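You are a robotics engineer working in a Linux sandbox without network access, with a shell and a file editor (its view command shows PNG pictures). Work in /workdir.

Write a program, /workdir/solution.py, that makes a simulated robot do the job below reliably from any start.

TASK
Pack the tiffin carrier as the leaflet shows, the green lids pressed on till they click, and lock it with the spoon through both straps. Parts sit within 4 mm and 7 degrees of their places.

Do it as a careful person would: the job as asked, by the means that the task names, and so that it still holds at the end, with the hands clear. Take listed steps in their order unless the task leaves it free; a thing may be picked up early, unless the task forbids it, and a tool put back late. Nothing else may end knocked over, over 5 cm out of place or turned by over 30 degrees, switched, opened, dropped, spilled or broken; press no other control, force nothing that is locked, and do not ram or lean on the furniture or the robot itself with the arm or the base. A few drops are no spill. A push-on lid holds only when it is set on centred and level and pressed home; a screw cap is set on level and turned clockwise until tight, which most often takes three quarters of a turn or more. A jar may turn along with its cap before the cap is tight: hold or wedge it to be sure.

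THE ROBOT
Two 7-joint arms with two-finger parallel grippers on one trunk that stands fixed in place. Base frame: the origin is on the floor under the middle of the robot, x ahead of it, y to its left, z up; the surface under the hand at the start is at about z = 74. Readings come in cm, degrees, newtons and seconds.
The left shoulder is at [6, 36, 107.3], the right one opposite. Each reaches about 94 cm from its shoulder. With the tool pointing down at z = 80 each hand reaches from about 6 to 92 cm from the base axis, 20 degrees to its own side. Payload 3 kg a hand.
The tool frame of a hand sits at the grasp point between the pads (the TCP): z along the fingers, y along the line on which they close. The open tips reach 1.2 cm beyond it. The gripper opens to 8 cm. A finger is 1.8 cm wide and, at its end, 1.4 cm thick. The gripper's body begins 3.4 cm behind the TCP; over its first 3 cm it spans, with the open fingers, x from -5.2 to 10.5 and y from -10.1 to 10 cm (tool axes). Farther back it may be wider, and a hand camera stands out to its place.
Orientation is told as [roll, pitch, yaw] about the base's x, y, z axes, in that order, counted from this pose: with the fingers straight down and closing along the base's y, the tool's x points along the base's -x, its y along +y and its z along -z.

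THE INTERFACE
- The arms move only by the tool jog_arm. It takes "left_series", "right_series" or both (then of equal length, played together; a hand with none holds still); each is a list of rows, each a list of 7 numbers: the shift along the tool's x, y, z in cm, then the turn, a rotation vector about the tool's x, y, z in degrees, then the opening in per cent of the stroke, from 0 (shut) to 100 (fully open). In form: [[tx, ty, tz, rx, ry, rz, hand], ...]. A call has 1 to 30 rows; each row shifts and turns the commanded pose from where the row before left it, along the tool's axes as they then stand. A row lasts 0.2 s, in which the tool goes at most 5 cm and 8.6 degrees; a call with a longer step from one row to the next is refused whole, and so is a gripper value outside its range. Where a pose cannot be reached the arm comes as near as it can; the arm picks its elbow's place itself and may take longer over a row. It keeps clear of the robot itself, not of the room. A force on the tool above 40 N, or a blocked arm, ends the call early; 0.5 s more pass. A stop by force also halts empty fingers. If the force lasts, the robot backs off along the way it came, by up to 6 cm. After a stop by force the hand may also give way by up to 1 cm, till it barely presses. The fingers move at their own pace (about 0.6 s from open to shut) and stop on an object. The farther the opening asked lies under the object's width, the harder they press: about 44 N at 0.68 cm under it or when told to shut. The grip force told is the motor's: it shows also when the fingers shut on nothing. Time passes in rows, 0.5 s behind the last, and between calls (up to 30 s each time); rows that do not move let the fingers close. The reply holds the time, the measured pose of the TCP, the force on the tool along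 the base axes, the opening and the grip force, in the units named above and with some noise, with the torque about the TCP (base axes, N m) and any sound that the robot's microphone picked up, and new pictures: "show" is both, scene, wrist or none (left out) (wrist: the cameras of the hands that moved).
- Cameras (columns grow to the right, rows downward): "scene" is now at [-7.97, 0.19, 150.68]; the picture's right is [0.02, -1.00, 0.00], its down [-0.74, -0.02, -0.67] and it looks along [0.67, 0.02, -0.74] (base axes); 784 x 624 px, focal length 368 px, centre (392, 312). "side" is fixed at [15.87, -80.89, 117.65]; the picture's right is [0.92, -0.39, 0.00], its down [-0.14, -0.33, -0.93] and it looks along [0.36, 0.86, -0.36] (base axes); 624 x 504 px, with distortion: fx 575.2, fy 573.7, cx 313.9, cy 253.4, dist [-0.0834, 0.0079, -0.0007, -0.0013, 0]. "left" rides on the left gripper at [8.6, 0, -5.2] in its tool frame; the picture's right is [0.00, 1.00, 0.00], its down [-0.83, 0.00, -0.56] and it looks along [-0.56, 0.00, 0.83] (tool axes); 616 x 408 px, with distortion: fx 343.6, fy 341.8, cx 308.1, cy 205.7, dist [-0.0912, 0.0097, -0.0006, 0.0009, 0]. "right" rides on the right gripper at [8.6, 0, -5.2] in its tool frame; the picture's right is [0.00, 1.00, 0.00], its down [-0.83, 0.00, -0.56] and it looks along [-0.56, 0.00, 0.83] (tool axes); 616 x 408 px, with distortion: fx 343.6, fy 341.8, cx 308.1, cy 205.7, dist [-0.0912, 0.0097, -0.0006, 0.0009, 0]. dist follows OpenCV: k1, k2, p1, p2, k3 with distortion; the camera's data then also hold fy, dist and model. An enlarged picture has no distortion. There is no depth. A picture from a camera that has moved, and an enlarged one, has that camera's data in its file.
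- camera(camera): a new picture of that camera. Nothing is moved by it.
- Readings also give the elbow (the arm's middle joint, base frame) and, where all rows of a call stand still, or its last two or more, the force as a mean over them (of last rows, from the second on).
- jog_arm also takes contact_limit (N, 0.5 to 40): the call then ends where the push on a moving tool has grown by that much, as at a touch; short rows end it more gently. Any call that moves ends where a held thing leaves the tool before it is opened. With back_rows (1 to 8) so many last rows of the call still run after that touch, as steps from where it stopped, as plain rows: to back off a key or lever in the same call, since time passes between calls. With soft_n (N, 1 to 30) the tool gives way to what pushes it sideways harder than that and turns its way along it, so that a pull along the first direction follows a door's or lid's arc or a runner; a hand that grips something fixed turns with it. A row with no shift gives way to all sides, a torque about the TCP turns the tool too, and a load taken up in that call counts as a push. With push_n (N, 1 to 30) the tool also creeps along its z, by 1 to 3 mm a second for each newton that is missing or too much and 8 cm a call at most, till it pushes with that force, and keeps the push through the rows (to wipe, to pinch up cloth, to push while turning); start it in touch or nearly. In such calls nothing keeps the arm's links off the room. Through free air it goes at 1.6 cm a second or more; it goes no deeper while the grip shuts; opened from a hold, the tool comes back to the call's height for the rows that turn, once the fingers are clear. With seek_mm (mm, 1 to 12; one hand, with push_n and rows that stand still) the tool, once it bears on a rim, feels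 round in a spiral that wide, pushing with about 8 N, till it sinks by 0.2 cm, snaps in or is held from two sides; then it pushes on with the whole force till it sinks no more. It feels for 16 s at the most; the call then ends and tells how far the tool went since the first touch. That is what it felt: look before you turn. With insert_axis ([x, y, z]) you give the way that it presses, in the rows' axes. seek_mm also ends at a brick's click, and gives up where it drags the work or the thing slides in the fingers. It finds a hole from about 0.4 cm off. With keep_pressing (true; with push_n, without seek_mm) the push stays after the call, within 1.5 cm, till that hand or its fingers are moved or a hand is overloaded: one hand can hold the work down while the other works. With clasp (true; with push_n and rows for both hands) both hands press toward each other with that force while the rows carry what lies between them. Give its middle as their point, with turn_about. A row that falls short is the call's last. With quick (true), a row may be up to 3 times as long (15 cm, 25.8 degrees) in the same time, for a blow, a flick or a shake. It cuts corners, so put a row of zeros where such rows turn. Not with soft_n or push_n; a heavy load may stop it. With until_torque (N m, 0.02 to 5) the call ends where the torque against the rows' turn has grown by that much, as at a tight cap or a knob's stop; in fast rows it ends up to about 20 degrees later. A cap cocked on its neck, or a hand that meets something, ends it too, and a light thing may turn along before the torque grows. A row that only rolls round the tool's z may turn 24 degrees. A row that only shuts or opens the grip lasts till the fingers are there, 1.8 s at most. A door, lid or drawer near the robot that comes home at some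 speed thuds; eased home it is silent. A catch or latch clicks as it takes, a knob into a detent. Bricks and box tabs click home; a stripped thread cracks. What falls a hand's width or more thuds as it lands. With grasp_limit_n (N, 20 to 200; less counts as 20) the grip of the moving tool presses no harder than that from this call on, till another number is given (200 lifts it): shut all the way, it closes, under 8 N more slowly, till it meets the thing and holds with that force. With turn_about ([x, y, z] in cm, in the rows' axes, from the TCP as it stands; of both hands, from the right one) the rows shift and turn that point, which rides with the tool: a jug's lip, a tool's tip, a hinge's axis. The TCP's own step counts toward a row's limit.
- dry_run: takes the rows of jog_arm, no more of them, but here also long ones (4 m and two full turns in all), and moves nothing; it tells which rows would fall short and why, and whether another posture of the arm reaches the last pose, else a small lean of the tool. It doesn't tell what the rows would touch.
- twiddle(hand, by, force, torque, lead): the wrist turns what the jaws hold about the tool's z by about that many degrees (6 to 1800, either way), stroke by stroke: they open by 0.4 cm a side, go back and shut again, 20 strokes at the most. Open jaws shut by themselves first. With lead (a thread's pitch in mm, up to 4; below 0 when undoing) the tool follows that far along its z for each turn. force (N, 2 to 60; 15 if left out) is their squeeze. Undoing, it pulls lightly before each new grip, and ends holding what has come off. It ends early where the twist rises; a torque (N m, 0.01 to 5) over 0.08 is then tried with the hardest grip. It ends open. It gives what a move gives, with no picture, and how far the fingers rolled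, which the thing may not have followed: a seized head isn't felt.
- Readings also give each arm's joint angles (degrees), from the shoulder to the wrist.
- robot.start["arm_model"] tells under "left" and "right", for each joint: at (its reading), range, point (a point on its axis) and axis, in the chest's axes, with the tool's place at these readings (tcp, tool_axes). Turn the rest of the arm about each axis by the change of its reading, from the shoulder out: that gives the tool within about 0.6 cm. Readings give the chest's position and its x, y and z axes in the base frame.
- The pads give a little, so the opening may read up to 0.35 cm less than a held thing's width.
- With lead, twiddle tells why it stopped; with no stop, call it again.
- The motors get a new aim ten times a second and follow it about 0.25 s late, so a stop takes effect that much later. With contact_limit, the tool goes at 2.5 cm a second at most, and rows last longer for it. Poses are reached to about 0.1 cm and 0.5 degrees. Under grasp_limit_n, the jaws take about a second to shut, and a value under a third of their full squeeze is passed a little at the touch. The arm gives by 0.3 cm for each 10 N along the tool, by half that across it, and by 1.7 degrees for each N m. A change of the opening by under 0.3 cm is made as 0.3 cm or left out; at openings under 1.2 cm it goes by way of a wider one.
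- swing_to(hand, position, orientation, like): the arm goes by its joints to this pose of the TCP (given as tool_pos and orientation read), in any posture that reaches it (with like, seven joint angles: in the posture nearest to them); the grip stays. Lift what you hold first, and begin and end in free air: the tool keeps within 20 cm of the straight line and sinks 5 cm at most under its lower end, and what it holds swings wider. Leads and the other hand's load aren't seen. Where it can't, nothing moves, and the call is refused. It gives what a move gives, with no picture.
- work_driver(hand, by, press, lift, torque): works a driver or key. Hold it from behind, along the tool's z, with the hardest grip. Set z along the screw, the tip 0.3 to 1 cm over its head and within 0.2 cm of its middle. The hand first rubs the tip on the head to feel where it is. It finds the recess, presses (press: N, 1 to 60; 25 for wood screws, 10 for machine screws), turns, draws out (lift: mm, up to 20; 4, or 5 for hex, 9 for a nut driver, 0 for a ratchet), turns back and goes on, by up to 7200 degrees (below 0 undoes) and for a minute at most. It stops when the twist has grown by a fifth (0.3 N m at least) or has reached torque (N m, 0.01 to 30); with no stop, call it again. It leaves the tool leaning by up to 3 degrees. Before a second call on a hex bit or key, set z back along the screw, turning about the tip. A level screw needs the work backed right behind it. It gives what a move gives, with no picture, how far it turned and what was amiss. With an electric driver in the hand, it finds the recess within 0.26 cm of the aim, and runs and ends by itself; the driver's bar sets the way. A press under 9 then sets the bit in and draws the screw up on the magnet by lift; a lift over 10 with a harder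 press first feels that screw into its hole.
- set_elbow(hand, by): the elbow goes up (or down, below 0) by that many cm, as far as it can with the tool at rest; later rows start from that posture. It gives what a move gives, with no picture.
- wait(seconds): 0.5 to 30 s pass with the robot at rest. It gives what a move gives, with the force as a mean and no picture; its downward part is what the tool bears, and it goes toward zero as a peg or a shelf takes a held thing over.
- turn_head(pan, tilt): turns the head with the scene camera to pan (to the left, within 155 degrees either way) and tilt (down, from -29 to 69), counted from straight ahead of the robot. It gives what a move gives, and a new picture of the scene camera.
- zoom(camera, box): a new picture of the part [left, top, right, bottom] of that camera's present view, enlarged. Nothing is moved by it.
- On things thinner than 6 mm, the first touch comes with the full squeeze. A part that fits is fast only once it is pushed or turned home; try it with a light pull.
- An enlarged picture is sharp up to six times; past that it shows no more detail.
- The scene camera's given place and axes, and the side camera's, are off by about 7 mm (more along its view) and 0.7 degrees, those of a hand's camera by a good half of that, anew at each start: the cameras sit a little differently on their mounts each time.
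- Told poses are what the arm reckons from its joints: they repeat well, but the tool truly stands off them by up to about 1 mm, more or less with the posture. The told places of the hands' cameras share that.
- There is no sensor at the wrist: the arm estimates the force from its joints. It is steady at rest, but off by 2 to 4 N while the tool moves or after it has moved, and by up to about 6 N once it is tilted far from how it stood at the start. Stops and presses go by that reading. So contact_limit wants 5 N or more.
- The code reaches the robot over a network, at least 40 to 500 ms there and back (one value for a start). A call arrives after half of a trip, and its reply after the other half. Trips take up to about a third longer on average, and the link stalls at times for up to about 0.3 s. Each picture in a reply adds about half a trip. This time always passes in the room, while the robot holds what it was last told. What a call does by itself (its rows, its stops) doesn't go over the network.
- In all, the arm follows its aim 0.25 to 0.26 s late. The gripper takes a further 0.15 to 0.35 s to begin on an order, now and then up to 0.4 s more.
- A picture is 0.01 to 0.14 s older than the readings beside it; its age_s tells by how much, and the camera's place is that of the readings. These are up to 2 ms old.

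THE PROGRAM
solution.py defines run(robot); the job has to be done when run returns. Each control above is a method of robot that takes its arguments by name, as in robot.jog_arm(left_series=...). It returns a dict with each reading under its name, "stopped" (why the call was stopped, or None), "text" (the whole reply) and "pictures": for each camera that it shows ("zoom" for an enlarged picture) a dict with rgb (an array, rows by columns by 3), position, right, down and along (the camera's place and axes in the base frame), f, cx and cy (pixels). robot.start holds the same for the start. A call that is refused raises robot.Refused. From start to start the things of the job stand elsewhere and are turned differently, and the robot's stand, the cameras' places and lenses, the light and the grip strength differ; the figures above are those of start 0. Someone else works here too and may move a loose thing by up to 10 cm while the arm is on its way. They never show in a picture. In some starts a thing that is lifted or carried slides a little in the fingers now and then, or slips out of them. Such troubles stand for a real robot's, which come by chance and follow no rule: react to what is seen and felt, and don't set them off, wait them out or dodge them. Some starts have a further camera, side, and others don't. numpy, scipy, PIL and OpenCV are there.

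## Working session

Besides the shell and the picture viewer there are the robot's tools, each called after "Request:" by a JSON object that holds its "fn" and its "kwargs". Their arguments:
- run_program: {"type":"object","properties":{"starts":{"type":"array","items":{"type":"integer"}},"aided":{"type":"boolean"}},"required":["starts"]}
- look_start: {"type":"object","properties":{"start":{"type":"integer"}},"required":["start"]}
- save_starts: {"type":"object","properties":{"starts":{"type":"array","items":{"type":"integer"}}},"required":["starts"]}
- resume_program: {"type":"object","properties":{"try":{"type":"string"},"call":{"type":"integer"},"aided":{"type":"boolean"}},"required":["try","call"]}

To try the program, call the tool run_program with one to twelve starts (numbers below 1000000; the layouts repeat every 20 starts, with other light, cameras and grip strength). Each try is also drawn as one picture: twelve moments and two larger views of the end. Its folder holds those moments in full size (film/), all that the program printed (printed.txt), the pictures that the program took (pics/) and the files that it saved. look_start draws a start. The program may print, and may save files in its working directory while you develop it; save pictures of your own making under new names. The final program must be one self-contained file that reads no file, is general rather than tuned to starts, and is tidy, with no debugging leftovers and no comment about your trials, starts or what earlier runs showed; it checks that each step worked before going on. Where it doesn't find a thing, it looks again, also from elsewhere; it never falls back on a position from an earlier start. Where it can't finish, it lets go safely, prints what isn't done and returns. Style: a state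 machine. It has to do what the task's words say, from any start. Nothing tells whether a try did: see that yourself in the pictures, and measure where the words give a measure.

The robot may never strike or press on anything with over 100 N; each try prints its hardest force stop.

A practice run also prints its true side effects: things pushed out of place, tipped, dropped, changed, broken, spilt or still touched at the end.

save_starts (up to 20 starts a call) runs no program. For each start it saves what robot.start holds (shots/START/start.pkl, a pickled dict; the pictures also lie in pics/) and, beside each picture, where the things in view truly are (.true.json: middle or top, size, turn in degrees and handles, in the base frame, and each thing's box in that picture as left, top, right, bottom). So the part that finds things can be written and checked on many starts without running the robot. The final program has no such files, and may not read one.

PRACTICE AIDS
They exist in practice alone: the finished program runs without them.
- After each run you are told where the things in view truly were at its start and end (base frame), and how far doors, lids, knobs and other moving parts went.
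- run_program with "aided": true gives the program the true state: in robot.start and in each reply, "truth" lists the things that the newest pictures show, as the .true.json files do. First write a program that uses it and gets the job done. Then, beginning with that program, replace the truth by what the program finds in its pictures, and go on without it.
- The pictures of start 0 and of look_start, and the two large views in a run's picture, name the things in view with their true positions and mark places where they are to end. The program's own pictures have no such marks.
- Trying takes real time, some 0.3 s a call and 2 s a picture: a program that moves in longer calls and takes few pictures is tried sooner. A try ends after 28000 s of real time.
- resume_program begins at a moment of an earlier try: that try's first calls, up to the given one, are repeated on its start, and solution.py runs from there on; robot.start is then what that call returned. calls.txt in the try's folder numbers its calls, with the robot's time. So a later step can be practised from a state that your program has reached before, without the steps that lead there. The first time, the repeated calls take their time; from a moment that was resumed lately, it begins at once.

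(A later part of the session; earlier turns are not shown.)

```bash
cd /workdir; cat src/p2_vision.py src/p4_world.py
```

```text
# ---------------------------------------------------------------- seeing

# Bounds of log(red / green), log(blue / green) and brightness in a white-balanced picture,
# and the margin over which the match fades out.
COLOURS = {
    "steel": ((-0.16, 0.16), (-0.2, 0.2), (0.3, 9.0), 0.1),
    "white": ((-0.08, 0.2), (-0.32, 0.08), (0.45, 9.0), 0.1),
    "cream": ((-0.01, 0.2), (-0.32, -0.055), (0.2, 9.0), 0.035),
    "black": ((-0.25, 0.25), (-0.3, 0.3), (-1.0, 0.36), 0.1),
    "paper": ((-0.16, 0.22), (-0.32, 0.16), (0.2, 9.0), 0.1),
    "red": ((0.2, 9.0), (-0.17, 0.25), (-1.0, 0.6), 0.1),
    "yellow": ((0.0, 0.32), (-9.0, -0.4), (0.25, 9.0), 0.1),
    "lime": ((-0.5, -0.03), (-9.0, -0.35), (0.12, 9.0), 0.1),
    "green": ((-9.0, -0.3), (-1.2, -0.12), (0.12, 9.0), 0.1),
}
DIRECTIONS = 12


class Camera:
    """A pinhole camera: its told pose, the correction of its mount and what is in its way."""

    def __init__(self, told, mount, hiders=(), focal=340.0, size=(616, 408)):
        self.told, self.mount, self.hiders = told, mount, hiders
        self.focal, self.centre = focal, np.array(size) / 2

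    @property
    def pose(self):
        return self.told @ self.mount

    def project(self, points):
        """Pixels and depths of points."""
        local = apply(inverse(self.pose), points)
        depth = np.maximum(local[..., 2], 0.5)
        return local[..., :2] * (self.focal / depth[..., None]) + self.centre, depth

    def sees(self, points, things):
        """Which of the points none of the things hides."""
        seen = np.ones(len(points), bool)
        for thing in (*things, *self.hiders):
            seen[seen] = ~thing.hides(points[seen], self.pose[:3, 3])
        return seen

    def edges(self, thing, others, spacing=3.0):
        """The thing's edges that nothing hides: points, pixels, normals and pixels per cm."""
        eye = self.pose[:3, 3]
        distance = np.linalg.norm(thing.middle - eye)
        points, directions = thing.shape.edges(apply(inverse(thing.pose), eye),
                                               spacing * distance / self.focal)
        points, directions = apply(thing.pose, points), directions @ thing.pose[:3, :3].T
        seen = np.linalg.norm(np.cross(directions, unit(points - eye)), axis=1) > 0.12
        seen[seen] = self.sees(points[seen], (thing, *others))
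        points, directions = points[seen], directions[seen]
        pixels, depth = self.project(points)
        normals = unit(self.project(points + 0.01 * directions)[0] - pixels)[:, ::-1] * (1, -1)
        slant = -(normals * (pixels - self.centre)).sum(axis=1) / self.focal
        rates = np.c_[normals, slant] @ self.pose[:3, :3].T * (self.focal / depth)[:, None]
        return points, pixels, normals, rates

    def share(self, thing, others):
        """How much of the thing's edges it would see, of those that face it."""
        pixels = self.edges(thing, others, 9.0)[1]
        whole = Camera(self.told, self.mount, (), self.focal).edges(thing, (), 9.0)[1]
        return (np.abs(pixels - self.centre) < self.centre).all(axis=1).sum() / (len(whole) + 1)


class View(Camera):
    """A picture without distortion, with its edges and colours."""

    def __init__(self, picture, mount, hiders=()):
        told = shift(*picture["position"])
        axes = np.array([picture["right"], picture["down"], picture["along"]], float).T
        told[:3, :3] = Rotation.from_matrix(axes).as_matrix()
        super().__init__(told, mount, hiders, picture["f"])
        self.centre = np.array([picture["cx"], picture["cy"]]) - 0.5
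        image = picture["rgb"]
        valid = np.ones(image.shape[:2], np.uint8)
        if "dist" in picture:
            image, valid = self.undistort(picture, valid)
        self.valid = cv2.erode(valid, np.ones((5, 5)), borderValue=0) > 0
        self.rgb = self.balance(cv2.GaussianBlur(np.float32(image), (0, 0), 0.7))
        lab = cv2.cvtColor(np.clip(0.75 * self.rgb, 0, 1), cv2.COLOR_RGB2Lab)
        lab[..., 1:] *= 0.7
        dx, dy = (cv2.Scharr(lab, -1, *order) / 32 for order in ((1, 0), (0, 1)))
        self.tensor = np.dstack([(a * b).sum(axis=2) for a, b in ((dx, dx), (dx, dy), (dy, dy))])
        self.cache = {}

    def undistort(self, picture, valid):
        height, width = valid.shape
        size = int(width * 1.1), int(height * 1.1)
        (cx, cy), f = self.centre, self.focal
        old = np.array([[f, 0, cx], [0, picture["fy"], cy], [0, 0, 1]])
        self.centre = np.array(size) / 2
        new = np.array([[f, 0, self.centre[0]], [0, f, self.centre[1]], [0, 0, 1]])
        maps = cv2.initUndistortRectifyMap(old, np.array(picture["dist"], float), None, new, size,
                                           cv2.CV_32FC1)
        return (cv2.remap(picture["rgb"], *maps, cv2.INTER_CUBIC, borderMode=cv2.BORDER_REPLICATE),
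                cv2.remap(valid, *maps, cv2.INTER_NEAREST))

    def balance(self, image):
        """Scales the colours so that the palest things that are not burnt out come out white."""
        pixels = image[::3, ::3][self.valid[::3, ::3]]
        pixels = pixels[pixels.max(axis=1) < 245]
        pale = pixels.min(axis=1)
        return image / pixels[pale >= np.percentile(pale, 97)].mean(axis=0)

    def make_grey(self, points):
        """Balances the colours anew, so that most of these points come out grey."""
        tint = np.median(unit(self.rgb[self.index(self.project(points)[0])]), axis=0)
        self.rgb = self.rgb * (tint.mean() / tint)
        self.cache = {}

    def index(self, pixels):
        """Rows and columns of pixels; those outside land on the picture's blank border."""
        height, width = self.valid.shape
        return (np.clip(pixels[..., 1] + 0.5, 0, height - 1).astype(int),
                np.clip(pixels[..., 0] + 0.5, 0, width - 1).astype(int))

    def colour(self, name):
        """How well each pixel has that colour, from 0 to 1."""
        if name not in self.cache:
            red, green, blue = cv2.split(cv2.blur(np.maximum(self.rgb, 0.0), (3, 3)) + 0.03)
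            values = np.log(red / green), np.log(blue / green), green
            match = np.float32(self.valid)
            *bounds, margin = COLOURS[name]
            for value, (low, high) in zip(values, bounds):
                match *= np.clip(np.minimum(value - low, high - value) / margin + 1, 0, 1)
            self.cache[name] = match
        return self.cache[name]

    @staticmethod
    def strength(tensor, normal):
        """How clear an edge across the normal is, from 0 to 1, and its contrast."""
        nx, ny = normal
        xx, xy, yy = np.moveaxis(tensor, -1, 0)
        energy = np.maximum(xx * nx * nx + 2 * xy * nx * ny + yy * ny * ny, 0.0)
        contrast = np.sqrt(energy)
        aligned = energy / (xx + yy + 0.05)
        return aligned * aligned * aligned * energy / (energy + 4.0), contrast

    def edge_maps(self, slack):
        """For each direction, the clearest edge within slack pixels."""
        if 0 not in self.cache:
            normals = np.float32(circle(1.0, 0.0, count=2 * DIRECTIONS)[:DIRECTIONS, :2])
            self.cache[0] = [np.uint8(255 * self.strength(self.tensor, n)[0]) for n in normals]
        if slack not in self.cache:
            reach = cv2.getStructuringElement(cv2.MORPH_ELLIPSE, (2 * slack + 1,) * 2)
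            self.cache[slack] = np.array([cv2.dilate(m, reach) * self.valid for m in self.cache[0]])
        return self.cache[slack]

    def peaks(self, pixels, normals, reach):
        """The picture's edges along each normal: their offsets and their clarity."""
        offsets = np.arange(-reach - 1, reach + 1.5, 1.0)
        spots = np.float32(pixels[:, None] + offsets[:, None] * normals[:, None])
        tensor = cv2.remap(self.tensor, spots, None, cv2.INTER_LINEAR)
        clarity, contrast = self.strength(tensor, normals.T[:, :, None])
        before, here, after = contrast[:, :-2], contrast[:, 1:-1], contrast[:, 2:]
        top = (here > before) & (here >= after) & self.valid[self.index(spots[:, 1:-1])]
        fine = 0.5 * (before - after) / np.where(top, before - 2 * here + after, 1.0)
        return offsets[1:-1] + top * fine, top * clarity[:, 1:-1]


class Match:
    """A thing's edges in a view, and the picture's edges near them."""

    def __init__(self, view, thing, others, reach):
        self.view, self.thing, self.others = view, thing, others
        points, pixels, normals, rates = view.edges(thing, others)
        inside = view.valid[view.index(pixels)]
        self.points, self.rates = points[inside], rates[inside]
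        self.count = len(self.points)
        self.offsets = self.clarity = np.zeros((0, 1))
        if self.count:
            self.offsets, self.clarity = view.peaks(pixels[inside], normals[inside], reach)

    def pull(self, moved, spread):
        """Where the nearby edges draw each point, and how surely."""
        weights = self.clarity * np.exp(-0.5 * ((self.offsets - moved[:, None]) / spread) ** 2)
        total = weights.sum(axis=1) + 1e-9
        return (weights * self.offsets).sum(axis=1) / total, np.minimum(total, 1.0)

    def slopes(self, pose):
        """Pixels across each edge per cm and per degree, along and about the pose's axes."""
        arms = np.radians(np.cross(self.points - pose[:3, 3], self.rates))
        return np.c_[self.rates @ pose[:3, :3], arms @ pose[:3, :3]]

    @property
    def quality(self):
        """The share of the edges in sight that the picture shows."""
        return self.pull(np.zeros(self.count), 1.2)[1].sum() / (self.count + 10)

    @property
    def likeness(self):
        """How well the edges and the colours in sight show, from 0 to 1."""
        view, score = self.view, self.quality
        for colour, points in self.thing.shape.colours:
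            points = apply(self.thing.pose, points)
            index = view.index(view.project(points)[0])
            seen = view.valid[index] & view.sees(points, self.others)
            if seen.any():
                score *= 0.4 + 0.6 * view.colour(colour)[index][seen].mean()
        return score


def nudge(twist):
    return shift(*twist[:3]) @ turn(*twist[3:])


def fit(sightings, freedom, others=(), mounts=(), reaches=(6, 3, 2)):
    """Moves things, and corrects camera mounts, till their edges lie on the pictures' edges.

    sightings: (view, thing) pairs. freedom: for each thing that may move, how far it is likely
    to be off along and about its own axes. mounts: (mount, freedom) pairs; a mount is changed
    in place. Returns a Match for each sighting.
    """
    loose = [thing.pose for thing in freedom] + [mount for mount, _ in mounts]
    scale = np.concatenate([*freedom.values(), *(spread for _, spread in mounts)])
    slots = {id(pose): slice(6 * i, 6 * i + 6) for i, pose in enumerate(loose)}
    things = list(dict.fromkeys([thing for _, thing in sightings] + list(others)))
    done = np.zeros(len(scale))
    for reach in (*reaches, None):
        matches = [Match(view, thing, [t for t in things if t is not thing], reach or 3)
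                   for view, thing in sightings]
        if reach is None:
            return matches
        blocks = []
        for match in matches:
            block = np.zeros((match.count, len(scale)))
            if id(match.thing.pose) in slots:
                block[:, slots[id(match.thing.pose)]] = match.slopes(match.thing.pose)
            if id(match.view.mount) in slots:
                block[:, slots[id(match.view.mount)]] = -match.slopes(match.view.pose)
            blocks.append(block * scale)
        step = np.zeros(len(scale))
        for spread in np.geomspace(max(reach / 2, 1.0), max(reach / 6, 0.8), 6):
            left, right = np.eye(len(scale)), -done.copy()
            for match, block in zip(matches, blocks):
                target, weight = match.pull(block @ step, spread)
                weighted = block.T * (weight / (1.0 + spread ** 2))
                left += weighted @ block
                right += weighted @ target
            step = np.linalg.solve(left, right)
        done += step
        for pose in loose:
            pose[:] = pose @ nudge((step * scale)[slots[id(pose)]])


def grid(xs, ys, step):
    xs, ys = np.meshgrid(*(np.arange(low, high + step / 2, step) for low, high in (xs, ys)))
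    return np.c_[xs.ravel(), ys.ravel(), np.zeros(xs.size)]


def colour_score(view, colour, points, offsets=np.zeros((1, 3))):
    """The share of the points that have the colour, with them shifted by each of the offsets."""
    pixels = view.project(points + offsets[:, None])[0]
    return view.colour(colour)[view.index(pixels)].mean(axis=1)


def blobs(view, thing, count=8):
    """Places on the thing's level where a patch of its colour and size shows, the best first."""
    colour, inside, around = thing.shape.blob
    level = thing.pose.copy()
    level[:2, 3] = 0.0
    places = grid((24, 96), (-72, 60), 0.6)
    scores = colour_score(view, colour, apply(level, inside), places)
    places, scores = places[scores > 0.4], scores[scores > 0.4]
    scores *= 1.0 - colour_score(view, colour, apply(level, around), places)
    found = []
    while len(found) < count and scores.max(initial=0.0) > 0.3:
        best = places[scores.argmax()]
        found.append(shift(*best) @ level)
        scores[np.linalg.norm(places - best, axis=1) < 3.5] = 0.0
    return found


def sweep(view, thing, others, radius, yaws=(0.0,)):
    """The pose within radius of the thing's, turned by one of yaws, that suits the edges best."""
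    step = min(radius / 6, 0.6)
    offsets = grid((-radius, radius), (-radius, radius), step)
    distance = np.linalg.norm(thing.pose[:3, 3] - view.pose[:3, 3])
    maps = view.edge_maps(int(np.clip(round(0.5 * step * view.focal / distance), 1, 6)))
    best, pose = -1.0, thing.pose
    for yaw in yaws:
        turned = thing.at(thing.pose @ turn(z=yaw))
        points, _, normals, _ = view.edges(turned, others)
        few = slice(None, None, len(points) // 160 + 1)
        bins = np.floor(np.arctan2(normals[few, 1], normals[few, 0]) / np.pi * DIRECTIONS)
        pixels = view.project(points[few] + offsets[:, None])[0]
        scores = maps[(bins.astype(int) % DIRECTIONS, *view.index(pixels))].sum(axis=1)
        scores = scores * (1.0 - 0.05 * (offsets ** 2).sum(axis=1) / radius ** 2) / (len(bins) + 3)
        if scores.max() > best:
            best, pose = scores.max(), shift(*offsets[scores.argmax()]) @ turned.pose
    return pose


def standing(thing, slack=0.4, twist=3.0):
    """The freedom of a thing that stands on a known level."""
    return [slack, slack, 0.02, 0.02, 0.02, twist if thing.shape.period else 0.01]


def covers(view, other, thing):
    """Whether the patch that the thing would show is taken up by the other."""
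    patch = apply(thing.pose, thing.shape.blob[1])
    if other.name == "leaflet":
        return other.hides(patch, view.pose[:3, 3]).mean() > 0.7
    outline = cv2.convexHull(np.float32(view.project(other.room[::5])[0]))
    return np.mean([cv2.pointPolygonTest(outline, tuple(pixel), False) > 0
                    for pixel in view.project(patch)[0]]) > 0.7


def refine(view, thing, others, radius=1.0, twist=3.0):
    """Lays a standing thing onto its picture near where it is thought to be."""
    yaws = np.linspace(-twist, twist, 5 + 2 * int(twist / 5)) if thing.shape.period else (0.0,)
    thing.pose = sweep(view, thing, others, radius, yaws)
    if radius > 2.0:
        return refine(view, thing, others)
    return fit([(view, thing)], {thing: standing(thing)}, others, reaches=(5, 3))[0]


def detect(views, thing, others):
    """Things of this one's kind that stand on its level, as (likeness, thing)."""
    shape = thing.shape
    radius = 3.0 if thing.name in (*FIXTURES, "handle", "carrier") else 1.5
    nearby = grid((-radius, radius), (-radius, radius), 0.5)
    found = []
    for view in views:
        for pose in blobs(view, thing):
            seed = thing.at(pose)
            if any(covers(view, other, seed) for other in others if other.name != "carrier"):
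                continue
            yaws = np.arange(0.0, shape.period or 1.0, 5.0) - shape.period / 2
            if thing.name in FIXTURES:
                yaws = np.arange(-24.0, 25.0, 3.0)
            for colour, points in shape.spots:
                yaws = [yaw for yaw in yaws if colour_score(
                    view, colour, apply(pose @ turn(z=yaw), points), nearby).max() > 0.55]
            if len(yaws):
                seed.pose = sweep(view, seed, others, radius, yaws)
                found.append((refine(view, seed, others, 0.8).likeness, seed))
    return found


# ---------------------------------------------------------------- what is where

# How much likeness it takes to believe a sighting.
GLIMPSED, CONFIRMED, FOUND, RECOGNISED, CERTAIN = 0.22, 0.29, 0.35, 0.45, 0.6
# Any pale, straight edge looks a little like the spoon's shaft.
DOUBT = {"spoon": 0.22}
# The distance and the turn within which a moved carrier is looked for.
FAR = (11.0, 15.0)
SPOON_REST = 0.9
# The heights over a tray, and the tilts, from which a part that has fallen is fitted.
PERCHES = (0.3, 2.6, 5.2)
TILTS = [(0, 0), *circle(22.0, 0.0, count=6)[:, :2]]
FALLEN = (1.0, 1.0, 1.5, 12.0, 12.0, 5.0)
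KINDS = ("rice tin", "tiffin lid", "chutney pot", "green lid", "empty tin", "carrier",
         "inner plate", "handle", "spoon", "idli")


class World:
    """The fixtures, the loose parts and the carrier, each where it was last seen.

    misses are the hand poses in which a part could not be taken or put in."""

    def __init__(self):
        self.things, self.misses = [], []
        self.carrier = Thing("carrier", shift(z=TABLE), Stack([Thing("frame", np.eye(4))]))

    def named(self, *names):
        return [thing for thing in self.things if thing.name in names]

    def others(self, *but):
        """The things that can hide something."""
        return [thing for thing in self.things if thing not in but and thing.name not in TRAYS]

    def obstacles(self, *but):
        rooms = [thing.room for thing in self.things if thing not in but]
        return np.vstack([np.zeros((0, 3)), *rooms])

    def floor(self, pose):
        """The height of the tray or the table under a pose."""
        for tray in self.named(*TRAYS):
            if np.abs(inverse(tray.pose) @ pose)[:2, 3].max() < 15.5:
                return TRAY_FLOOR
        return TABLE

    def in_carrier(self, thing):
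        return thing is not self.carrier and (thing.pose[2, 3] > TABLE + 12.0
                                              or gap(thing.pose, self.carrier.pose) < 6.0)

    def lies_flat(self, pose):
        return tilt_of(pose) < 2.5 and pose[2, 3] < TRAY_FLOOR + SPOON_REST + 0.1

    def levels(self, thing):
        """The heights at which the thing may stand."""
        if self.in_carrier(thing) or not self.lies_flat(thing.pose):
            return [thing.pose[2, 3]]
        floor = self.floor(thing.pose)
        return [floor + SPOON_REST, floor] if thing.name == "spoon" else [floor]

    def pack(self, part):
        self.carrier.shape = Stack([*self.carrier.shape.parts, part])

    def forget(self, thing):
        self.things = [other for other in self.things if other is not thing]

    def find(self, views, name, count=1):
        """Adds up to count things of a kind that the views show, and tells whether it did."""
        if name == "carrier":
            seed = self.carrier
        elif name in FIXTURES:
            seed = Thing(name, upright((0, 0, TABLE), -90))
        else:
            seed = Thing(name, shift(z=TRAY_FLOOR + SPOON_REST * (name == "spoon")))
        others = self.named(*TRAYS) if name in TRAYS else self.others()
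        if name == "carrier" and len(seed.shape.parts) > 1:
            matches = [refine(view, seed.at(seed.pose), others, *FAR) for view in views]
            candidates = [(match.likeness, match.thing) for match in matches]
        else:
            candidates = detect(views, seed, others)
        found = []
        for likeness, thing in sorted(candidates, key=lambda pair: -pair[0]):
            apart = all(gap(thing.pose, other.pose) > 3.5 for other in (*others, *found))
            clear = likeness - DOUBT.get(name, 0) > (GLIMPSED if name in FIXTURES else RECOGNISED)
            if apart and clear and len(found) < count:
                found.append(thing)
        if found and name == "carrier":
            self.carrier.pose, found = found[0].pose, [self.carrier]
        self.things += found
        return bool(found)

    def find_fallen(self, views, name):
        """Adds a part that may lie tilted or on top of another, and tells whether it did.

        Where something else is known to stand, the part has to show more clearly."""
        others, known = self.others(), self.named("leaflet", name)
        seeds = [seed for z in PERCHES if len(views) > 1
                 for seed in detect(views, Thing(name, shift(z=TRAY_FLOOR + z)), known)]
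        best, found = CERTAIN + DOUBT.get(name, 0) / 2, []
        for _, thing in sorted(seeds, key=lambda seed: -seed[0])[:8]:
            middle = shift(*thing.shape.middle)
            starts = (thing.pose @ middle @ turn(*tilt) @ inverse(middle) for tilt in TILTS)
            likeness, thing.pose = fit_free(views, thing, others, starts, FALLEN)
            rivals = [other.name for other in others if gap(other.pose, thing.pose) < 2.0]
            likeness -= 0.14 * bool(rivals)
            if likeness > best and tilt_of(thing.pose) < 40 and not (
                    name in rivals or self.in_carrier(thing)):
                best, found = likeness, [thing]
        self.things += [thing.at(levelled(views, thing, others)) for thing in found]
        return bool(found)

    def locate(self, view, thing, hiders=()):
        """Corrects a thing's pose if the view shows it close by, and tells whether it does."""
        others = [*self.others(thing), *hiders]
        near, far = (max((refine(view, thing.at(raised(thing.pose, z)), others, *reach)
                          for z in self.levels(thing)), key=lambda match: match.likeness)
                     for reach in ((), FAR if thing is self.carrier else (2.5, 8.0)))
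        match = far if far.likeness > near.likeness + 0.08 else near
        in_place = gap(match.thing.pose, thing.pose) < 0.4
        if match.likeness - DOUBT.get(thing.name, 0) < (CONFIRMED if in_place else FOUND):
            return False
        thing.pose = match.thing.pose
        return True

    def follow(self, view, thing):
        """Looks all over the view for a thing that was moved, and tells whether it is there."""
        known = self.things
        self.forget(thing)
        if self.find([view], thing.name):
            return True
        self.things = known
        return False

    def vantage(self, arm, pose, wanted, held=(), away_from=()):
        """The hand's pose, shifted sideways to where its camera sees the wanted things best."""
        def sight(hand):
            hiders = [*fingers(hand, arm.opening), *(part.at(hand @ part.pose) for part in held)]
            camera = Camera(hand @ LENS, arm.mount, hiders)
            shares = [camera.share(thing, self.others(thing)) for thing in wanted]
            return min(shares) + np.mean(shares) - 0.005 * gap(hand, pose)

        hands = [shift(*offset) @ pose for offset in grid((-10, 10), (-10, 10), 5.0)]
        hands = [hand for hand in hands if all(gap(hand, other) > 11 for other in away_from)]
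        obstacles = self.obstacles()
        return next((hand for hand in sorted(hands, key=sight, reverse=True)
                     if arm.strain(hand, obstacles) < 2.0), pose)


def levelled(views, thing, others):
    """A fitted part's pose without the tilts that the views do not clearly show."""
    likeness = np.mean([Match(view, thing, others, 3).likeness for view in views])
    yaw = yaw_of(thing.pose)
    for pitch in (0.0, turn_of(turn(z=-yaw) @ thing.pose)[1]):
        start = upright(thing.middle, yaw) @ turn(y=pitch) @ shift(*-thing.shape.middle)
        freedom = np.multiply(FALLEN, (1, 1, 1, 0, pitch != 0, 1))
        plain, pose = fit_free(views, thing, others, [start], freedom)
        if plain > likeness - 0.06:
            return pose
    return thing.pose


def fit_free(sightings, thing, others, starts, freedom, enough=0.62):
    """Fits a part that may be tilted, from each start in turn till the likeness is enough."""
    freedom = np.multiply(freedom, [1] * 5 + [1 if thing.shape.period else 0.01])
    best = 0.0, thing.pose
    for start, reaches in itertools.product(starts, ((10, 5, 3), (24, 12, 6, 3))):
        guess = thing.at(start.copy())
        matches = fit([(view, guess) for view in sightings], {guess: freedom}, others, (), reaches)
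        likeness = np.mean([match.likeness for match in matches])
        if likeness > best[0] + 0.02:
            best = likeness, guess.pose
        if likeness > enough:
            break
    return best
```

```bash
cd /workdir; cat src/p3_arm.py src/p5_plan.py
```

```text
# ---------------------------------------------------------------- the arms

class Slipped(Exception):
    """What a hand held has left it."""


class Blocked(Exception):
    """A hand met something on a way that was thought to be free."""


class Stuck(Exception):
    """The carrier comes along with a part that is drawn out of it."""


class Link:
    """The robot, its latest readings and the number of clicks that it has heard."""

    def __init__(self, robot):
        self.robot = robot
        self.state = robot.start
        self.clicks = 0

    def call(self, control, **arguments):
        reply = getattr(self.robot, control)(**arguments)
        self.state = {**self.state, **reply}
        self.clicks += any(line.startswith("heard") and ("snap" in line or "click" in line)
                           for line in reply["text"].splitlines())
        return reply

    def picture(self, camera, middle=None, span=None):
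        """A camera's picture, or the enlarged part around a pixel."""
        if middle is None:
            return self.call("camera", camera=camera)["pictures"][camera]
        size = np.array(self.robot.start["pictures"][camera]["rgb"].shape[1::-1])
        half = size * span / 2
        middle = np.clip(middle, half, size - half)
        corners = [int(value) for value in (*(middle - half), *(middle + half))]
        return self.call("zoom", camera=camera, box=corners)["pictures"]["zoom"]


class Arm:
    """One arm and its hand.

    load is the width of what it carries, or 0; barred are poses that it has fallen short of."""

    def __init__(self, link, side):
        self.link, self.side = link, side
        self.sign = 1 if side == "left" else -1
        self.opening, self.load, self.barred = 8.0, 0.0, []
        self.mount = np.eye(4)
        start = link.robot.start
        model = start["arm_model"][side]
        chest = shift(*start["chest position"])
        chest[:3, :3] = np.array(start["chest axes"]).T
        self.home = np.array(model["at"], float)
        self.limits = np.array(model["range"], float)
        self.points = apply(chest, model["point"])
        self.axes = unit(np.array(model["axis"]) @ chest[:3, :3].T)
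        tool = shift(*model["tcp"])
        tool[:3, :3] = Rotation.from_matrix(np.array(model["tool_axes"]).T).as_matrix()
        self.tool = chest @ tool

    def reading(self, name):
        return self.link.state[f"{self.side}_{name}"]

    @property
    def pose(self):
        pose = shift(*self.reading("tool_pos"))
        pose[:3, :3] = Rotation.from_euler("xyz", self.reading("orientation"), True).as_matrix()
        return pose @ DOWN

    @property
    def width(self):
        return self.reading("width")

    @property
    def holds(self):
        return self.reading("gripper_force") > 0.9 and self.width > 0.12

    def look(self, target=None, hiders=()):
        """The view of the hand's camera, enlarged around a target if one is given."""
        hiders = [*fingers(self.pose, self.width), *hiders]
        if target is None:
            return View(self.link.picture(self.side), self.mount, hiders)
        middle = Camera(self.pose @ LENS, self.mount).project(target)[0]
        return View(self.link.picture(self.side, middle, 0.5), self.mount, hiders)

    def azimuth(self, pose):
        x, y = pose[:2, 3] - self.points[0, :2]
        return np.degrees(np.arctan2(y, x))

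    def split(self, pose, near=None):
        """Position, yaw and tilt of a pose; the yaw is close to near, or to the wrist's middle."""
        if near is None:
            near = self.azimuth(pose) + self.sign * self.limits[6].mean()
        level = pose @ DOWN
        yaw = near + wrap(yaw_of(level) - near)
        return np.r_[pose[:3, 3], yaw, turn_of(turn(z=-yaw) @ level)]

    def chain(self, angles):
        """The joints' points and axes, and the tool's pose, at these joint angles."""
        pose, points, axes = np.eye(4), [], []
        for point, axis, angle in zip(self.points, self.axes, angles - self.home):
            points.append(pose[:3, :3] @ point + pose[:3, 3])
            axes.append(pose[:3, :3] @ axis)
            step = turn(*(axis * angle))
            step[:3, 3] = point - step[:3, :3] @ point
            pose = pose @ step
        return np.array(points), np.array(axes), pose @ self.tool

    def solve(self, pose):
        """Joint angles that give the pose with the elbow as high as may be, or None."""
        low, high = (self.limits + (3, -3)).T
        angles = np.array([-self.sign * self.azimuth(pose), 10, 0, 110, 0, 60, 0], float)
        angles[6] = self.sign * (self.split(pose)[3] - self.azimuth(pose))
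        for _ in range(40):
            angles = np.clip(angles, low, high)
            points, axes, tool = self.chain(angles)
            error = np.r_[pose[:3, 3] - tool[:3, 3], 0.5 * turn_of(pose @ inverse(tool)),
                          -0.01 * angles[2]]
            slope = np.vstack([np.radians(np.cross(axes, tool[:3, 3] - points)).T, 0.5 * axes.T,
                               0.01 * np.eye(7)[2]])
            for _ in range(2):
                step = np.linalg.solve(slope.T @ slope + 1e-5 * np.eye(7), slope.T @ error)
                slope[:, (angles <= low) & (step < 0) | (angles >= high) & (step > 0)] = 0.0
            if np.abs(step).max() < 0.5:
                return angles if np.abs(error[:6]).max() < 0.4 else None
            angles = angles + step * min(1.0, 20.0 / np.abs(step).max())
        return None

    def links(self, angles):
        """Points along the middle of the wrist and the forearm."""
        points, axes, _ = self.chain(angles)
        wrist = points[5] + np.outer((-6, 0, 6), axes[5])
        return np.vstack([wrist, np.linspace(points[5], points[3], 6)[1:]])

    def body(self, hand):
        """Points on the hand and the forearm, with the hand at that pose."""
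        points = [apply(hand, PALM.room), *(finger.room for finger in fingers(hand, self.width))]
        angles = self.solve(hand)
        if angles is not None:
            points += [middle + box(*[(-4.0, 4.0)] * 3) for middle in self.links(angles)]
        return np.vstack(points)

    def strain(self, pose, obstacles):
        """How awkward the pose is for the arm: 0 is easy, and infinity cannot be done."""
        angles = self.solve(pose)
        if (angles is None or abs(angles[2]) > 80
                or any(alike(pose, other, 2.0, 6.0) for other in self.barred)):
            return np.inf
        tall = obstacles[obstacles[:, 2] > pose[2, 3] + 6]
        if len(tall) and np.linalg.norm(tall[:, None] - self.links(angles), axis=2).min() < 7.0:
            return np.inf
        spare = np.minimum(angles - self.limits[:, 0], self.limits[:, 1] - angles)
        return (abs(angles[2]) / 80 + np.maximum(1 - spare / 25, 0).sum()
                + max(0.0, 70 - angles[3]) / 30)

    def jog(self, rows, **options):
        grip = 100.0 * self.opening / 8.0
        series = [[*map(float, row), grip] for row in rows]
        reply = self.link.call("jog_arm", **{self.side + "_series": series}, **options)
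        slack = "left the tool" in (reply["stopped"] or "") and not self.holds
        if self.load and (slack or self.width < self.load - 0.18):
            self.load = 0.0
            raise Slipped
        return reply["stopped"]

    def grip(self, opening):
        self.opening, self.load = opening, 0.0
        self.jog(np.zeros((3, 6)))

    def pinch(self, opening):
        """Shuts on soft food in the smallest strokes, a bit further each time, till it is felt."""
        for aim in np.arange(opening, opening - 0.41, -0.05):
            for stroke in (aim + 0.32, aim, aim):
                self.grip(stroke)
            if self.holds and self.width < opening - 0.03:
                break

    def move(self, goal, step=3.5, unwind=False, **options):
        """Goes straight to the goal, and tells whether nothing stopped it.

        It turns the short way, or with unwind the way that the wrist allows. What is held level
        at both ends stays level."""
        wrist = self.sign * self.reading("joint angles")[6]
        here = self.split(self.pose, self.azimuth(self.pose) + wrist)
        there = self.split(goal, None if unwind else here[3])
        for _ in range(12):
            change = there - here
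            count = 1 + int(max(np.linalg.norm(change[:3]) / step,
                                (abs(change[3]) + np.linalg.norm(change[4:])) / 8.0))
            last = count <= 28
            batch = np.linspace(here, there, count + 1)[1:None if last else min(count, 31)]
            poses = [upright(stop[:3], stop[3]) @ turn(*stop[4:]) @ DOWN for stop in batch]
            moves = [inverse(a) @ b for a, b in zip([self.pose, *poses], poses)]
            rows = [np.r_[move[:3, 3], turn_of(move)] for move in moves]
            stopped = self.jog(rows + [np.zeros(6)] * (2 * last), **options)
            if stopped and "left the tool" not in stopped:
                return False
            if last and not stopped:
                if "out of reach" in self.link.state["text"] and self.miss(goal) > 0.25:
                    self.barred.append(goal)
                return True
            done = np.argmin([self.miss(pose) for pose in poses]) if stopped else -1
            here = self.split(self.pose, batch[done][3])
        return False

    def swing(self, goal):
        """Goes to the goal by its joints, in its plain posture, if that way stays high enough."""
        now, angles = np.array(self.reading("joint angles")), self.solve(goal)
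        if angles is None or min(self.chain(between)[2][2, 3]
                                 for between in np.linspace(now, angles, 12)) < CRUISE - 2.5:
            return False
        orientation = Rotation.from_matrix((goal @ DOWN)[:3, :3]).as_euler("xyz", True)
        try:
            reply = self.link.call("swing_to", hand=self.side, position=goal[:3, 3].tolist(),
                                   orientation=orientation.tolist(), like=angles.tolist())
        except self.link.robot.Refused:
            return False
        if reply["stopped"]:
            raise Blocked
        return True

    def travel(self, goal):
        """Goes to the goal over the top of everything."""
        up, over = (raised(pose, max(pose[2, 3], CRUISE)) for pose in (self.pose, goal))
        if self.miss(up) > 1.0 or not self.load and abs(self.width - self.opening) > 0.5:
            if not self.move(up):
                raise Blocked
        if self.load or not self.swing(over):
            if not self.move(over, unwind=True):
                raise Blocked
            self.lift_elbow()
        if goal[2, 3] < CRUISE and (self.miss(over) > 2.0 or not self.move(goal, step=2.5)):
            raise Blocked

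    def park(self):
        """Goes out of the way of the other arm and of the head's camera."""
        place = hand_pose((32, 62 * self.sign, CRUISE + 5))
        if self.miss(place) > 3.0:
            self.travel(place)

    def miss(self, goal):
        """How far the hand is from the goal; a degree counts as 0.15 cm."""
        error = inverse(goal) @ self.pose
        return max(np.linalg.norm(error[:3, 3]), 0.15 * np.linalg.norm(turn_of(error)))

    def settle(self, goal):
        """Goes to a goal close by as exactly as it can, and tells whether it is there."""
        for _ in range(3):
            if self.miss(goal) < 0.045 or not self.move(goal, step=1.5):
                break
        return self.miss(goal) < 0.25

    def feel(self, goal, limit=6.0):
        """Goes on to the goal or till it is held up, gently at the end; returns the way left."""
        way = goal[:3, 3] - self.pose[:3, 3]
        missing, way = np.linalg.norm(way), unit(way)
        for _ in range(4):
            free = missing < 1.5 or self.move(shift(*-way) @ goal, step=0.5, contact_limit=limit)
            free = free and self.move(goal, step=0.2, contact_limit=limit)
            before, missing = missing, (goal[:3, 3] - self.pose[:3, 3]) @ way
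            if free or missing < 0.3 or missing > before - 0.2:
                break
        return missing

    def lift_elbow(self):
        """Brings the elbow back up where turns of the wrist have swung it out."""
        angles = self.solve(self.pose)
        if angles is not None:
            sunk = self.chain(angles)[0][3, 2] - self.reading("elbow")[2]
            if sunk > 2.0:
                self.link.call("set_elbow", hand=self.side, by=float(sunk))


# ---------------------------------------------------------------- planning

def hold(on, at=(0, 0, 0), lean=0.0):
    """The hand's pose in a part's frame, with the tool's point `at` on the part's point `on`."""
    pose = hand_pose((0, 0, 0), 0.0, lean)
    pose[:3, 3] = np.array(on) - pose[:3, :3] @ at
    return pose


class Handling(NamedTuple):
    """How a kind of part is taken and put in.

    wide, tight and loose are the openings for taking it, holding it and letting it go; width is
    what the jaws read with it. drop is the height over its place at which it is let go.
    A guided part runs along the straps on its way down. A soft one is pinched lightly. cants are
    the sideways tilts with which the part may go in, so that the hand's camera gets past a strap.
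    """
    holds: list
    wide: float
    tight: float
    width: float
    loose: float
    drop: float
    guided: bool = False
    soft: bool = False
    cants: tuple = (0.0,)


TIN = Handling([hold((0, y, 4.9)) for y in (-5.33, 5.33)], 2.4, 0.0, 0.34, 1.6, -0.1, True)
HANDLING = {
    "rice tin": TIN,
    "empty tin": TIN,
    "inner plate": Handling([hold((0, 0, 0.9), (-0.3, 0, 0.7), -1.5)], 3.4, 0.0, 1.67, 2.4, 0.0),
    "chutney pot": Handling([hold((0, 0, 2.6), (0.65, 0, -0.2), 13.5)], 5.4, 3.6, 3.9, 4.4, 0.45,
                            cants=(-5.3, 5.3)),
    "green lid": Handling([hold((0, 0, 1.1), (0.55, 0, 0.63), 15)], 6.0, 4.3, 4.56, 5.0, 0.7),
    "idli": Handling([hold((0, 0, 1.1), (0.4, 0, 0.75), 17)], 6.0, 4.43, 4.25, 4.85, 0.8,
                     soft=True),
    "tiffin lid": Handling([hold((0, 0, 2.3), lean=lean) for lean in (0, 15)],
                           4.0, 0.0, 2.28, 3.4, -0.1, True),
    "handle": Handling([hold((0, 0, BAR + 0.3))], 3.4, 0.0, 1.46, 3.0, 0.2, True),
    "spoon": Handling([hold((0, 0, 0.73), (0, 0, 0.4), lean) for lean in (-18, -9, 0)],
                      4.2, 0.0, 2.82, 4.2, 0.0),
}
PAD = (0, 0, 0.5)
PRESS = hold((0, 0, 1.1), (-0.8, 0, 1.2), 14)


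class Step(NamedTuple):
    """A part, the part that it goes on, its height in the carrier and its way from the middle."""
    name: str
    base: str
    height: float
    seat: float = 0.0


STEPS = [
    Step("rice tin", "frame", 0.4),
    Step("inner plate", "rice tin", 3.2),
    Step("empty tin", "frame", 5.0),
    *[Step("chutney pot", "empty tin", 5.6, SEAT)] * 2,
    *[Step("green lid", "chutney pot", 7.8)] * 2,
    Step("empty tin", "frame", 9.6),
    *[Step("idli", "empty tin", 10.2, SEAT)] * 2,
    Step("tiffin lid", "frame", 14.2),
    Step("handle", "frame", SHOULDER),
    Step("spoon", "frame", 16.78, -9.7),
]
SPOON_WAY = 16.0
# How the spoon lies, from its place, if it has gone through one strap and over the other.
OVER_STRAP = shift(z=-0.45) @ turn(y=-7.0)
# The slopes of the views that tell how high the spoon's tip is, and how far to the side.
FROM_ASIDE, FROM_ABOVE = (20, 32), (72, 58)


class Plan(NamedTuple):
    """An arm takes a thing, turned by twist, with a hold, to a place in the carrier's frame.

    release is the pose in which it lets go. Unless it is direct, it only sets the thing aside."""
    cost: float
    arm: Arm
    thing: Thing
    twist: np.ndarray
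    hold: np.ndarray
    place: np.ndarray
    release: np.ndarray
    direct: bool = True


cost_of = operator.attrgetter("cost")


def twists(name):
    """The turns that leave a part as it was."""
    return [turn(z=angle) for angle in np.arange(0.0, 360.0, SHAPES[name].period or 15.0)]


def entry(name, place):
    """Where a part is held before it goes to its place."""
    return place @ shift(x=-SPOON_WAY) if name == "spoon" else raised(place, STRAP_TOP + 0.7)


def is_threaded(spoon, place):
    """Whether the tip of a spoon at that pose is in line with the straps' holes."""
    return np.linalg.norm((apply(inverse(place) @ spoon, SPOON_TIP) - SPOON_TIP)[1:]) < 0.7


def is_packed(parts, name, pose):
    """Whether a part of that form is already at that pose in the carrier's frame."""
    return any(np.linalg.norm(part.pose[:3, 3] - pose[:3, 3]) < 2.0
               for part in parts if HANDLING.get(part.name) is HANDLING[name])


def free_seats(parts, step):
    """For each free seat of the step, the poses in which the part may sit there."""
    bases = [part.pose for part in parts if part.name == step.base]
    for base, side in itertools.product(bases, (0, 180) if step.seat else (0,)):
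        spot = raised(base @ turn(z=side) @ shift(x=step.seat), step.height)
        if base[2, 3] > bases[-1][2, 3] - 1.0 and not is_packed(parts, step.name, spot):
            yaw = yaw_of(spot) if SHAPES[step.name].period else 0.0
            yield [upright(spot[:3, 3], yaw) @ twist for twist in twists(step.name)]


def easiest(arm, ways, opening, obstacles, misses=(), least_room=-0.15):
    """The cost and the number of the easiest of the ways; each is a list of hand poses."""
    costs = []
    for way in ways:
        room = min(min(clearance(hand, opening, obstacles),
                       apply(hand, PALM.room)[:, 2].min() - TRAY_FLOOR) for hand in way)
        tried = sum(alike(miss, way[0], 1.5, 26.0) for miss in misses)
        costs.append(8.0 * np.exp(-room / 0.4) + 2.0 * tried if room > least_room else np.inf)
    best = np.inf, 0
    for index in np.argsort(costs):
        if costs[index] >= best[0] - 0.05:
            break
        end = ways[index][-1]
        hands = *ways[index], raised(end, max(end[2, 3], CRAMPED)), raised(end, CRUISE)
        strain = max(arm.strain(hand, obstacles) for hand in hands)
        best = min(best, (costs[index] + strain, index))
    return best


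def easiest_take(arm, world, name, grasp):
    """The cost, the thing and the twist with which the arm best takes a part with that hold.

    A part that lies badly in the carrier has to come out first."""
    misplaced = [thing for thing in world.named(name) if world.in_carrier(thing)]
    opening = HANDLING[name].loose if misplaced else HANDLING[name].wide
    turns, takes = twists(name), []
    for thing in misplaced or world.named(name):
        ways = [[thing.pose @ twist @ grasp] for twist in turns]
        cost, index = easiest(arm, ways, opening, world.obstacles(thing), world.misses,
                              -0.5 if misplaced else -0.15)
        cost += 0.03 * max(0.0, -arm.sign * (thing.pose[1, 3] - world.carrier.pose[1, 3]))
        takes.append((cost, thing, turns[index]))
    return min(takes, key=lambda option: option[0])


def best_plan(arms, world, step):
    """The easiest way to do the step in one go, or None.

    Of two seats, the harder one comes first, while there is still a choice of parts."""
    handling, carrier = HANDLING[step.name], world.carrier
    seats = list(free_seats(carrier.shape.parts, step))
    obstacles = world.obstacles(*filter(world.in_carrier, world.named(step.name)))
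    plans = [[] for _ in seats]
    for arm, grasp in itertools.product(arms, handling.holds):
        take, thing, twist = easiest_take(arm, world, step.name, grasp)
        for options, places in zip(plans, seats) if take < np.inf else ():
            ends = [(place, shift(z=handling.drop) @ place @ turn(x=cant))
                    for place in places for cant in handling.cants]
            ways = [[carrier.pose @ pose @ grasp for pose in (release, entry(step.name, release))]
                    for _, release in ends]
            put, index = easiest(arm, ways, handling.loose, obstacles, world.misses)
            if put < np.inf:
                options.append(Plan(take + put, arm, thing, twist, grasp, *ends[index]))
    best = sorted((min(options, key=cost_of) for options in plans if options), key=cost_of)
    return next(iter(best if step.name == "spoon" else best[::-1]), None)


def rescue_plan(arms, world, step):
    """The easiest way just to lift a part that lies out of reach or hemmed in, or None."""
    holds = list(HANDLING[step.name].holds)
    for _, y, z in {tuple(apply(grasp, PAD).round(1)) for grasp in holds}:
        holds += [hold((0, y, z), PAD, lean) for lean in (-22, -11, 0, 30)]
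    place = next(free_seats(world.carrier.shape.parts, step))[0]
    plans = []
    for arm, grasp in itertools.product(arms, holds):
        take, thing, twist = easiest_take(arm, world, step.name, grasp)
        plans.append(Plan(take, arm, thing, twist, grasp, place, place, False))
    return min((plan for plan in plans if plan.cost < np.inf), key=cost_of, default=None)


def press_pose(arms, world, lid):
    """The arm and the hand's pose that press a lid best, or None."""
    ways = [[upright(lid.pose[:3, 3], yaw_of(world.carrier.pose)) @ twist @ PRESS]
            for twist in twists(lid.name)]
    options = [(*easiest(arm, ways, 0.0, world.obstacles()), arm) for arm in arms]
    cost, index, arm = min(options, key=lambda option: option[0] + 0.3 * (option[2] is not arms[0]))
    return (arm, ways[index][0]) if cost < np.inf else None


def resting_place(arms, holder, world, name, in_hand):
    """A free pose on or between the trays where a part can be put down for both arms, or None."""
    trays = np.vstack([tray.room for tray in world.named(*TRAYS)] or [np.zeros((1, 3))])
    handling, obstacles = HANDLING[name], world.obstacles()
    taken = cKDTree(obstacles[:, :2])
    spots = grid(*np.c_[trays.min(axis=0) + 5, trays.max(axis=0) - 5][:2], 2.0)
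    for spot in sorted(spots, key=lambda spot: np.linalg.norm(spot - WORK_MIDDLE)):
        for yaw in range(0, 360, 45):
            pose = upright(spot + (0, 0, world.floor(shift(*spot))), yaw)
            if taken.query(apply(pose, SHAPES[name].room[::5])[:, :2])[0].min() < 3.0:
                continue
            needs = [(holder, [[pose @ inverse(in_hand)]])]
            needs += [(arm, [[pose @ twist @ grasp] for twist in twists(name)])
                      for arm in arms for grasp in handling.holds]
            if all(easiest(arm, ways, handling.wide, obstacles)[0] < 2.0 for arm, ways in needs):
                return pose
    return None


def lookout(helper, holder, world, spoon, way, slopes):
    """Where the helper sees the spoon's tip, clear of the holder's way; or None.

    It looks down by one of the slopes, if it can by the first."""
    obstacles = np.vstack([world.obstacles(), spoon.room, *map(holder.body, way)])
    hiders = [Thing("palm", way[0], PALM), *fingers(way[0], holder.width)]
    tip = apply(spoon.pose, SPOON_TIP)
    options = []
    for distance, slope, aside in itertools.product((27, 35), slopes, range(0, 360, 15)):
        aslant = np.prod(np.cos(np.radians([aside, slope]))) ** 2
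        hand = look_pose(tip, distance, yaw_of(spoon.pose) + aside, slope)
        room = clearance(hand, helper.width, obstacles, 6.0) if aslant < 0.6 else 0.0
        strain = helper.strain(hand, obstacles) if room > 3.5 else np.inf
        if strain < np.inf:
            share = Camera(hand @ LENS, helper.mount, hiders).share(spoon, world.others())
            sight = 2 * share - 2.3 * aslant - distance / 20 - abs(slope - slopes[0]) / 30
            effort = strain - 0.3 * room + gap(hand, shift(*helper.points[0])) / 50
            options.append((effort - sight, hand))
    return min(options, key=lambda option: option[0], default=(0, None))[1]
```

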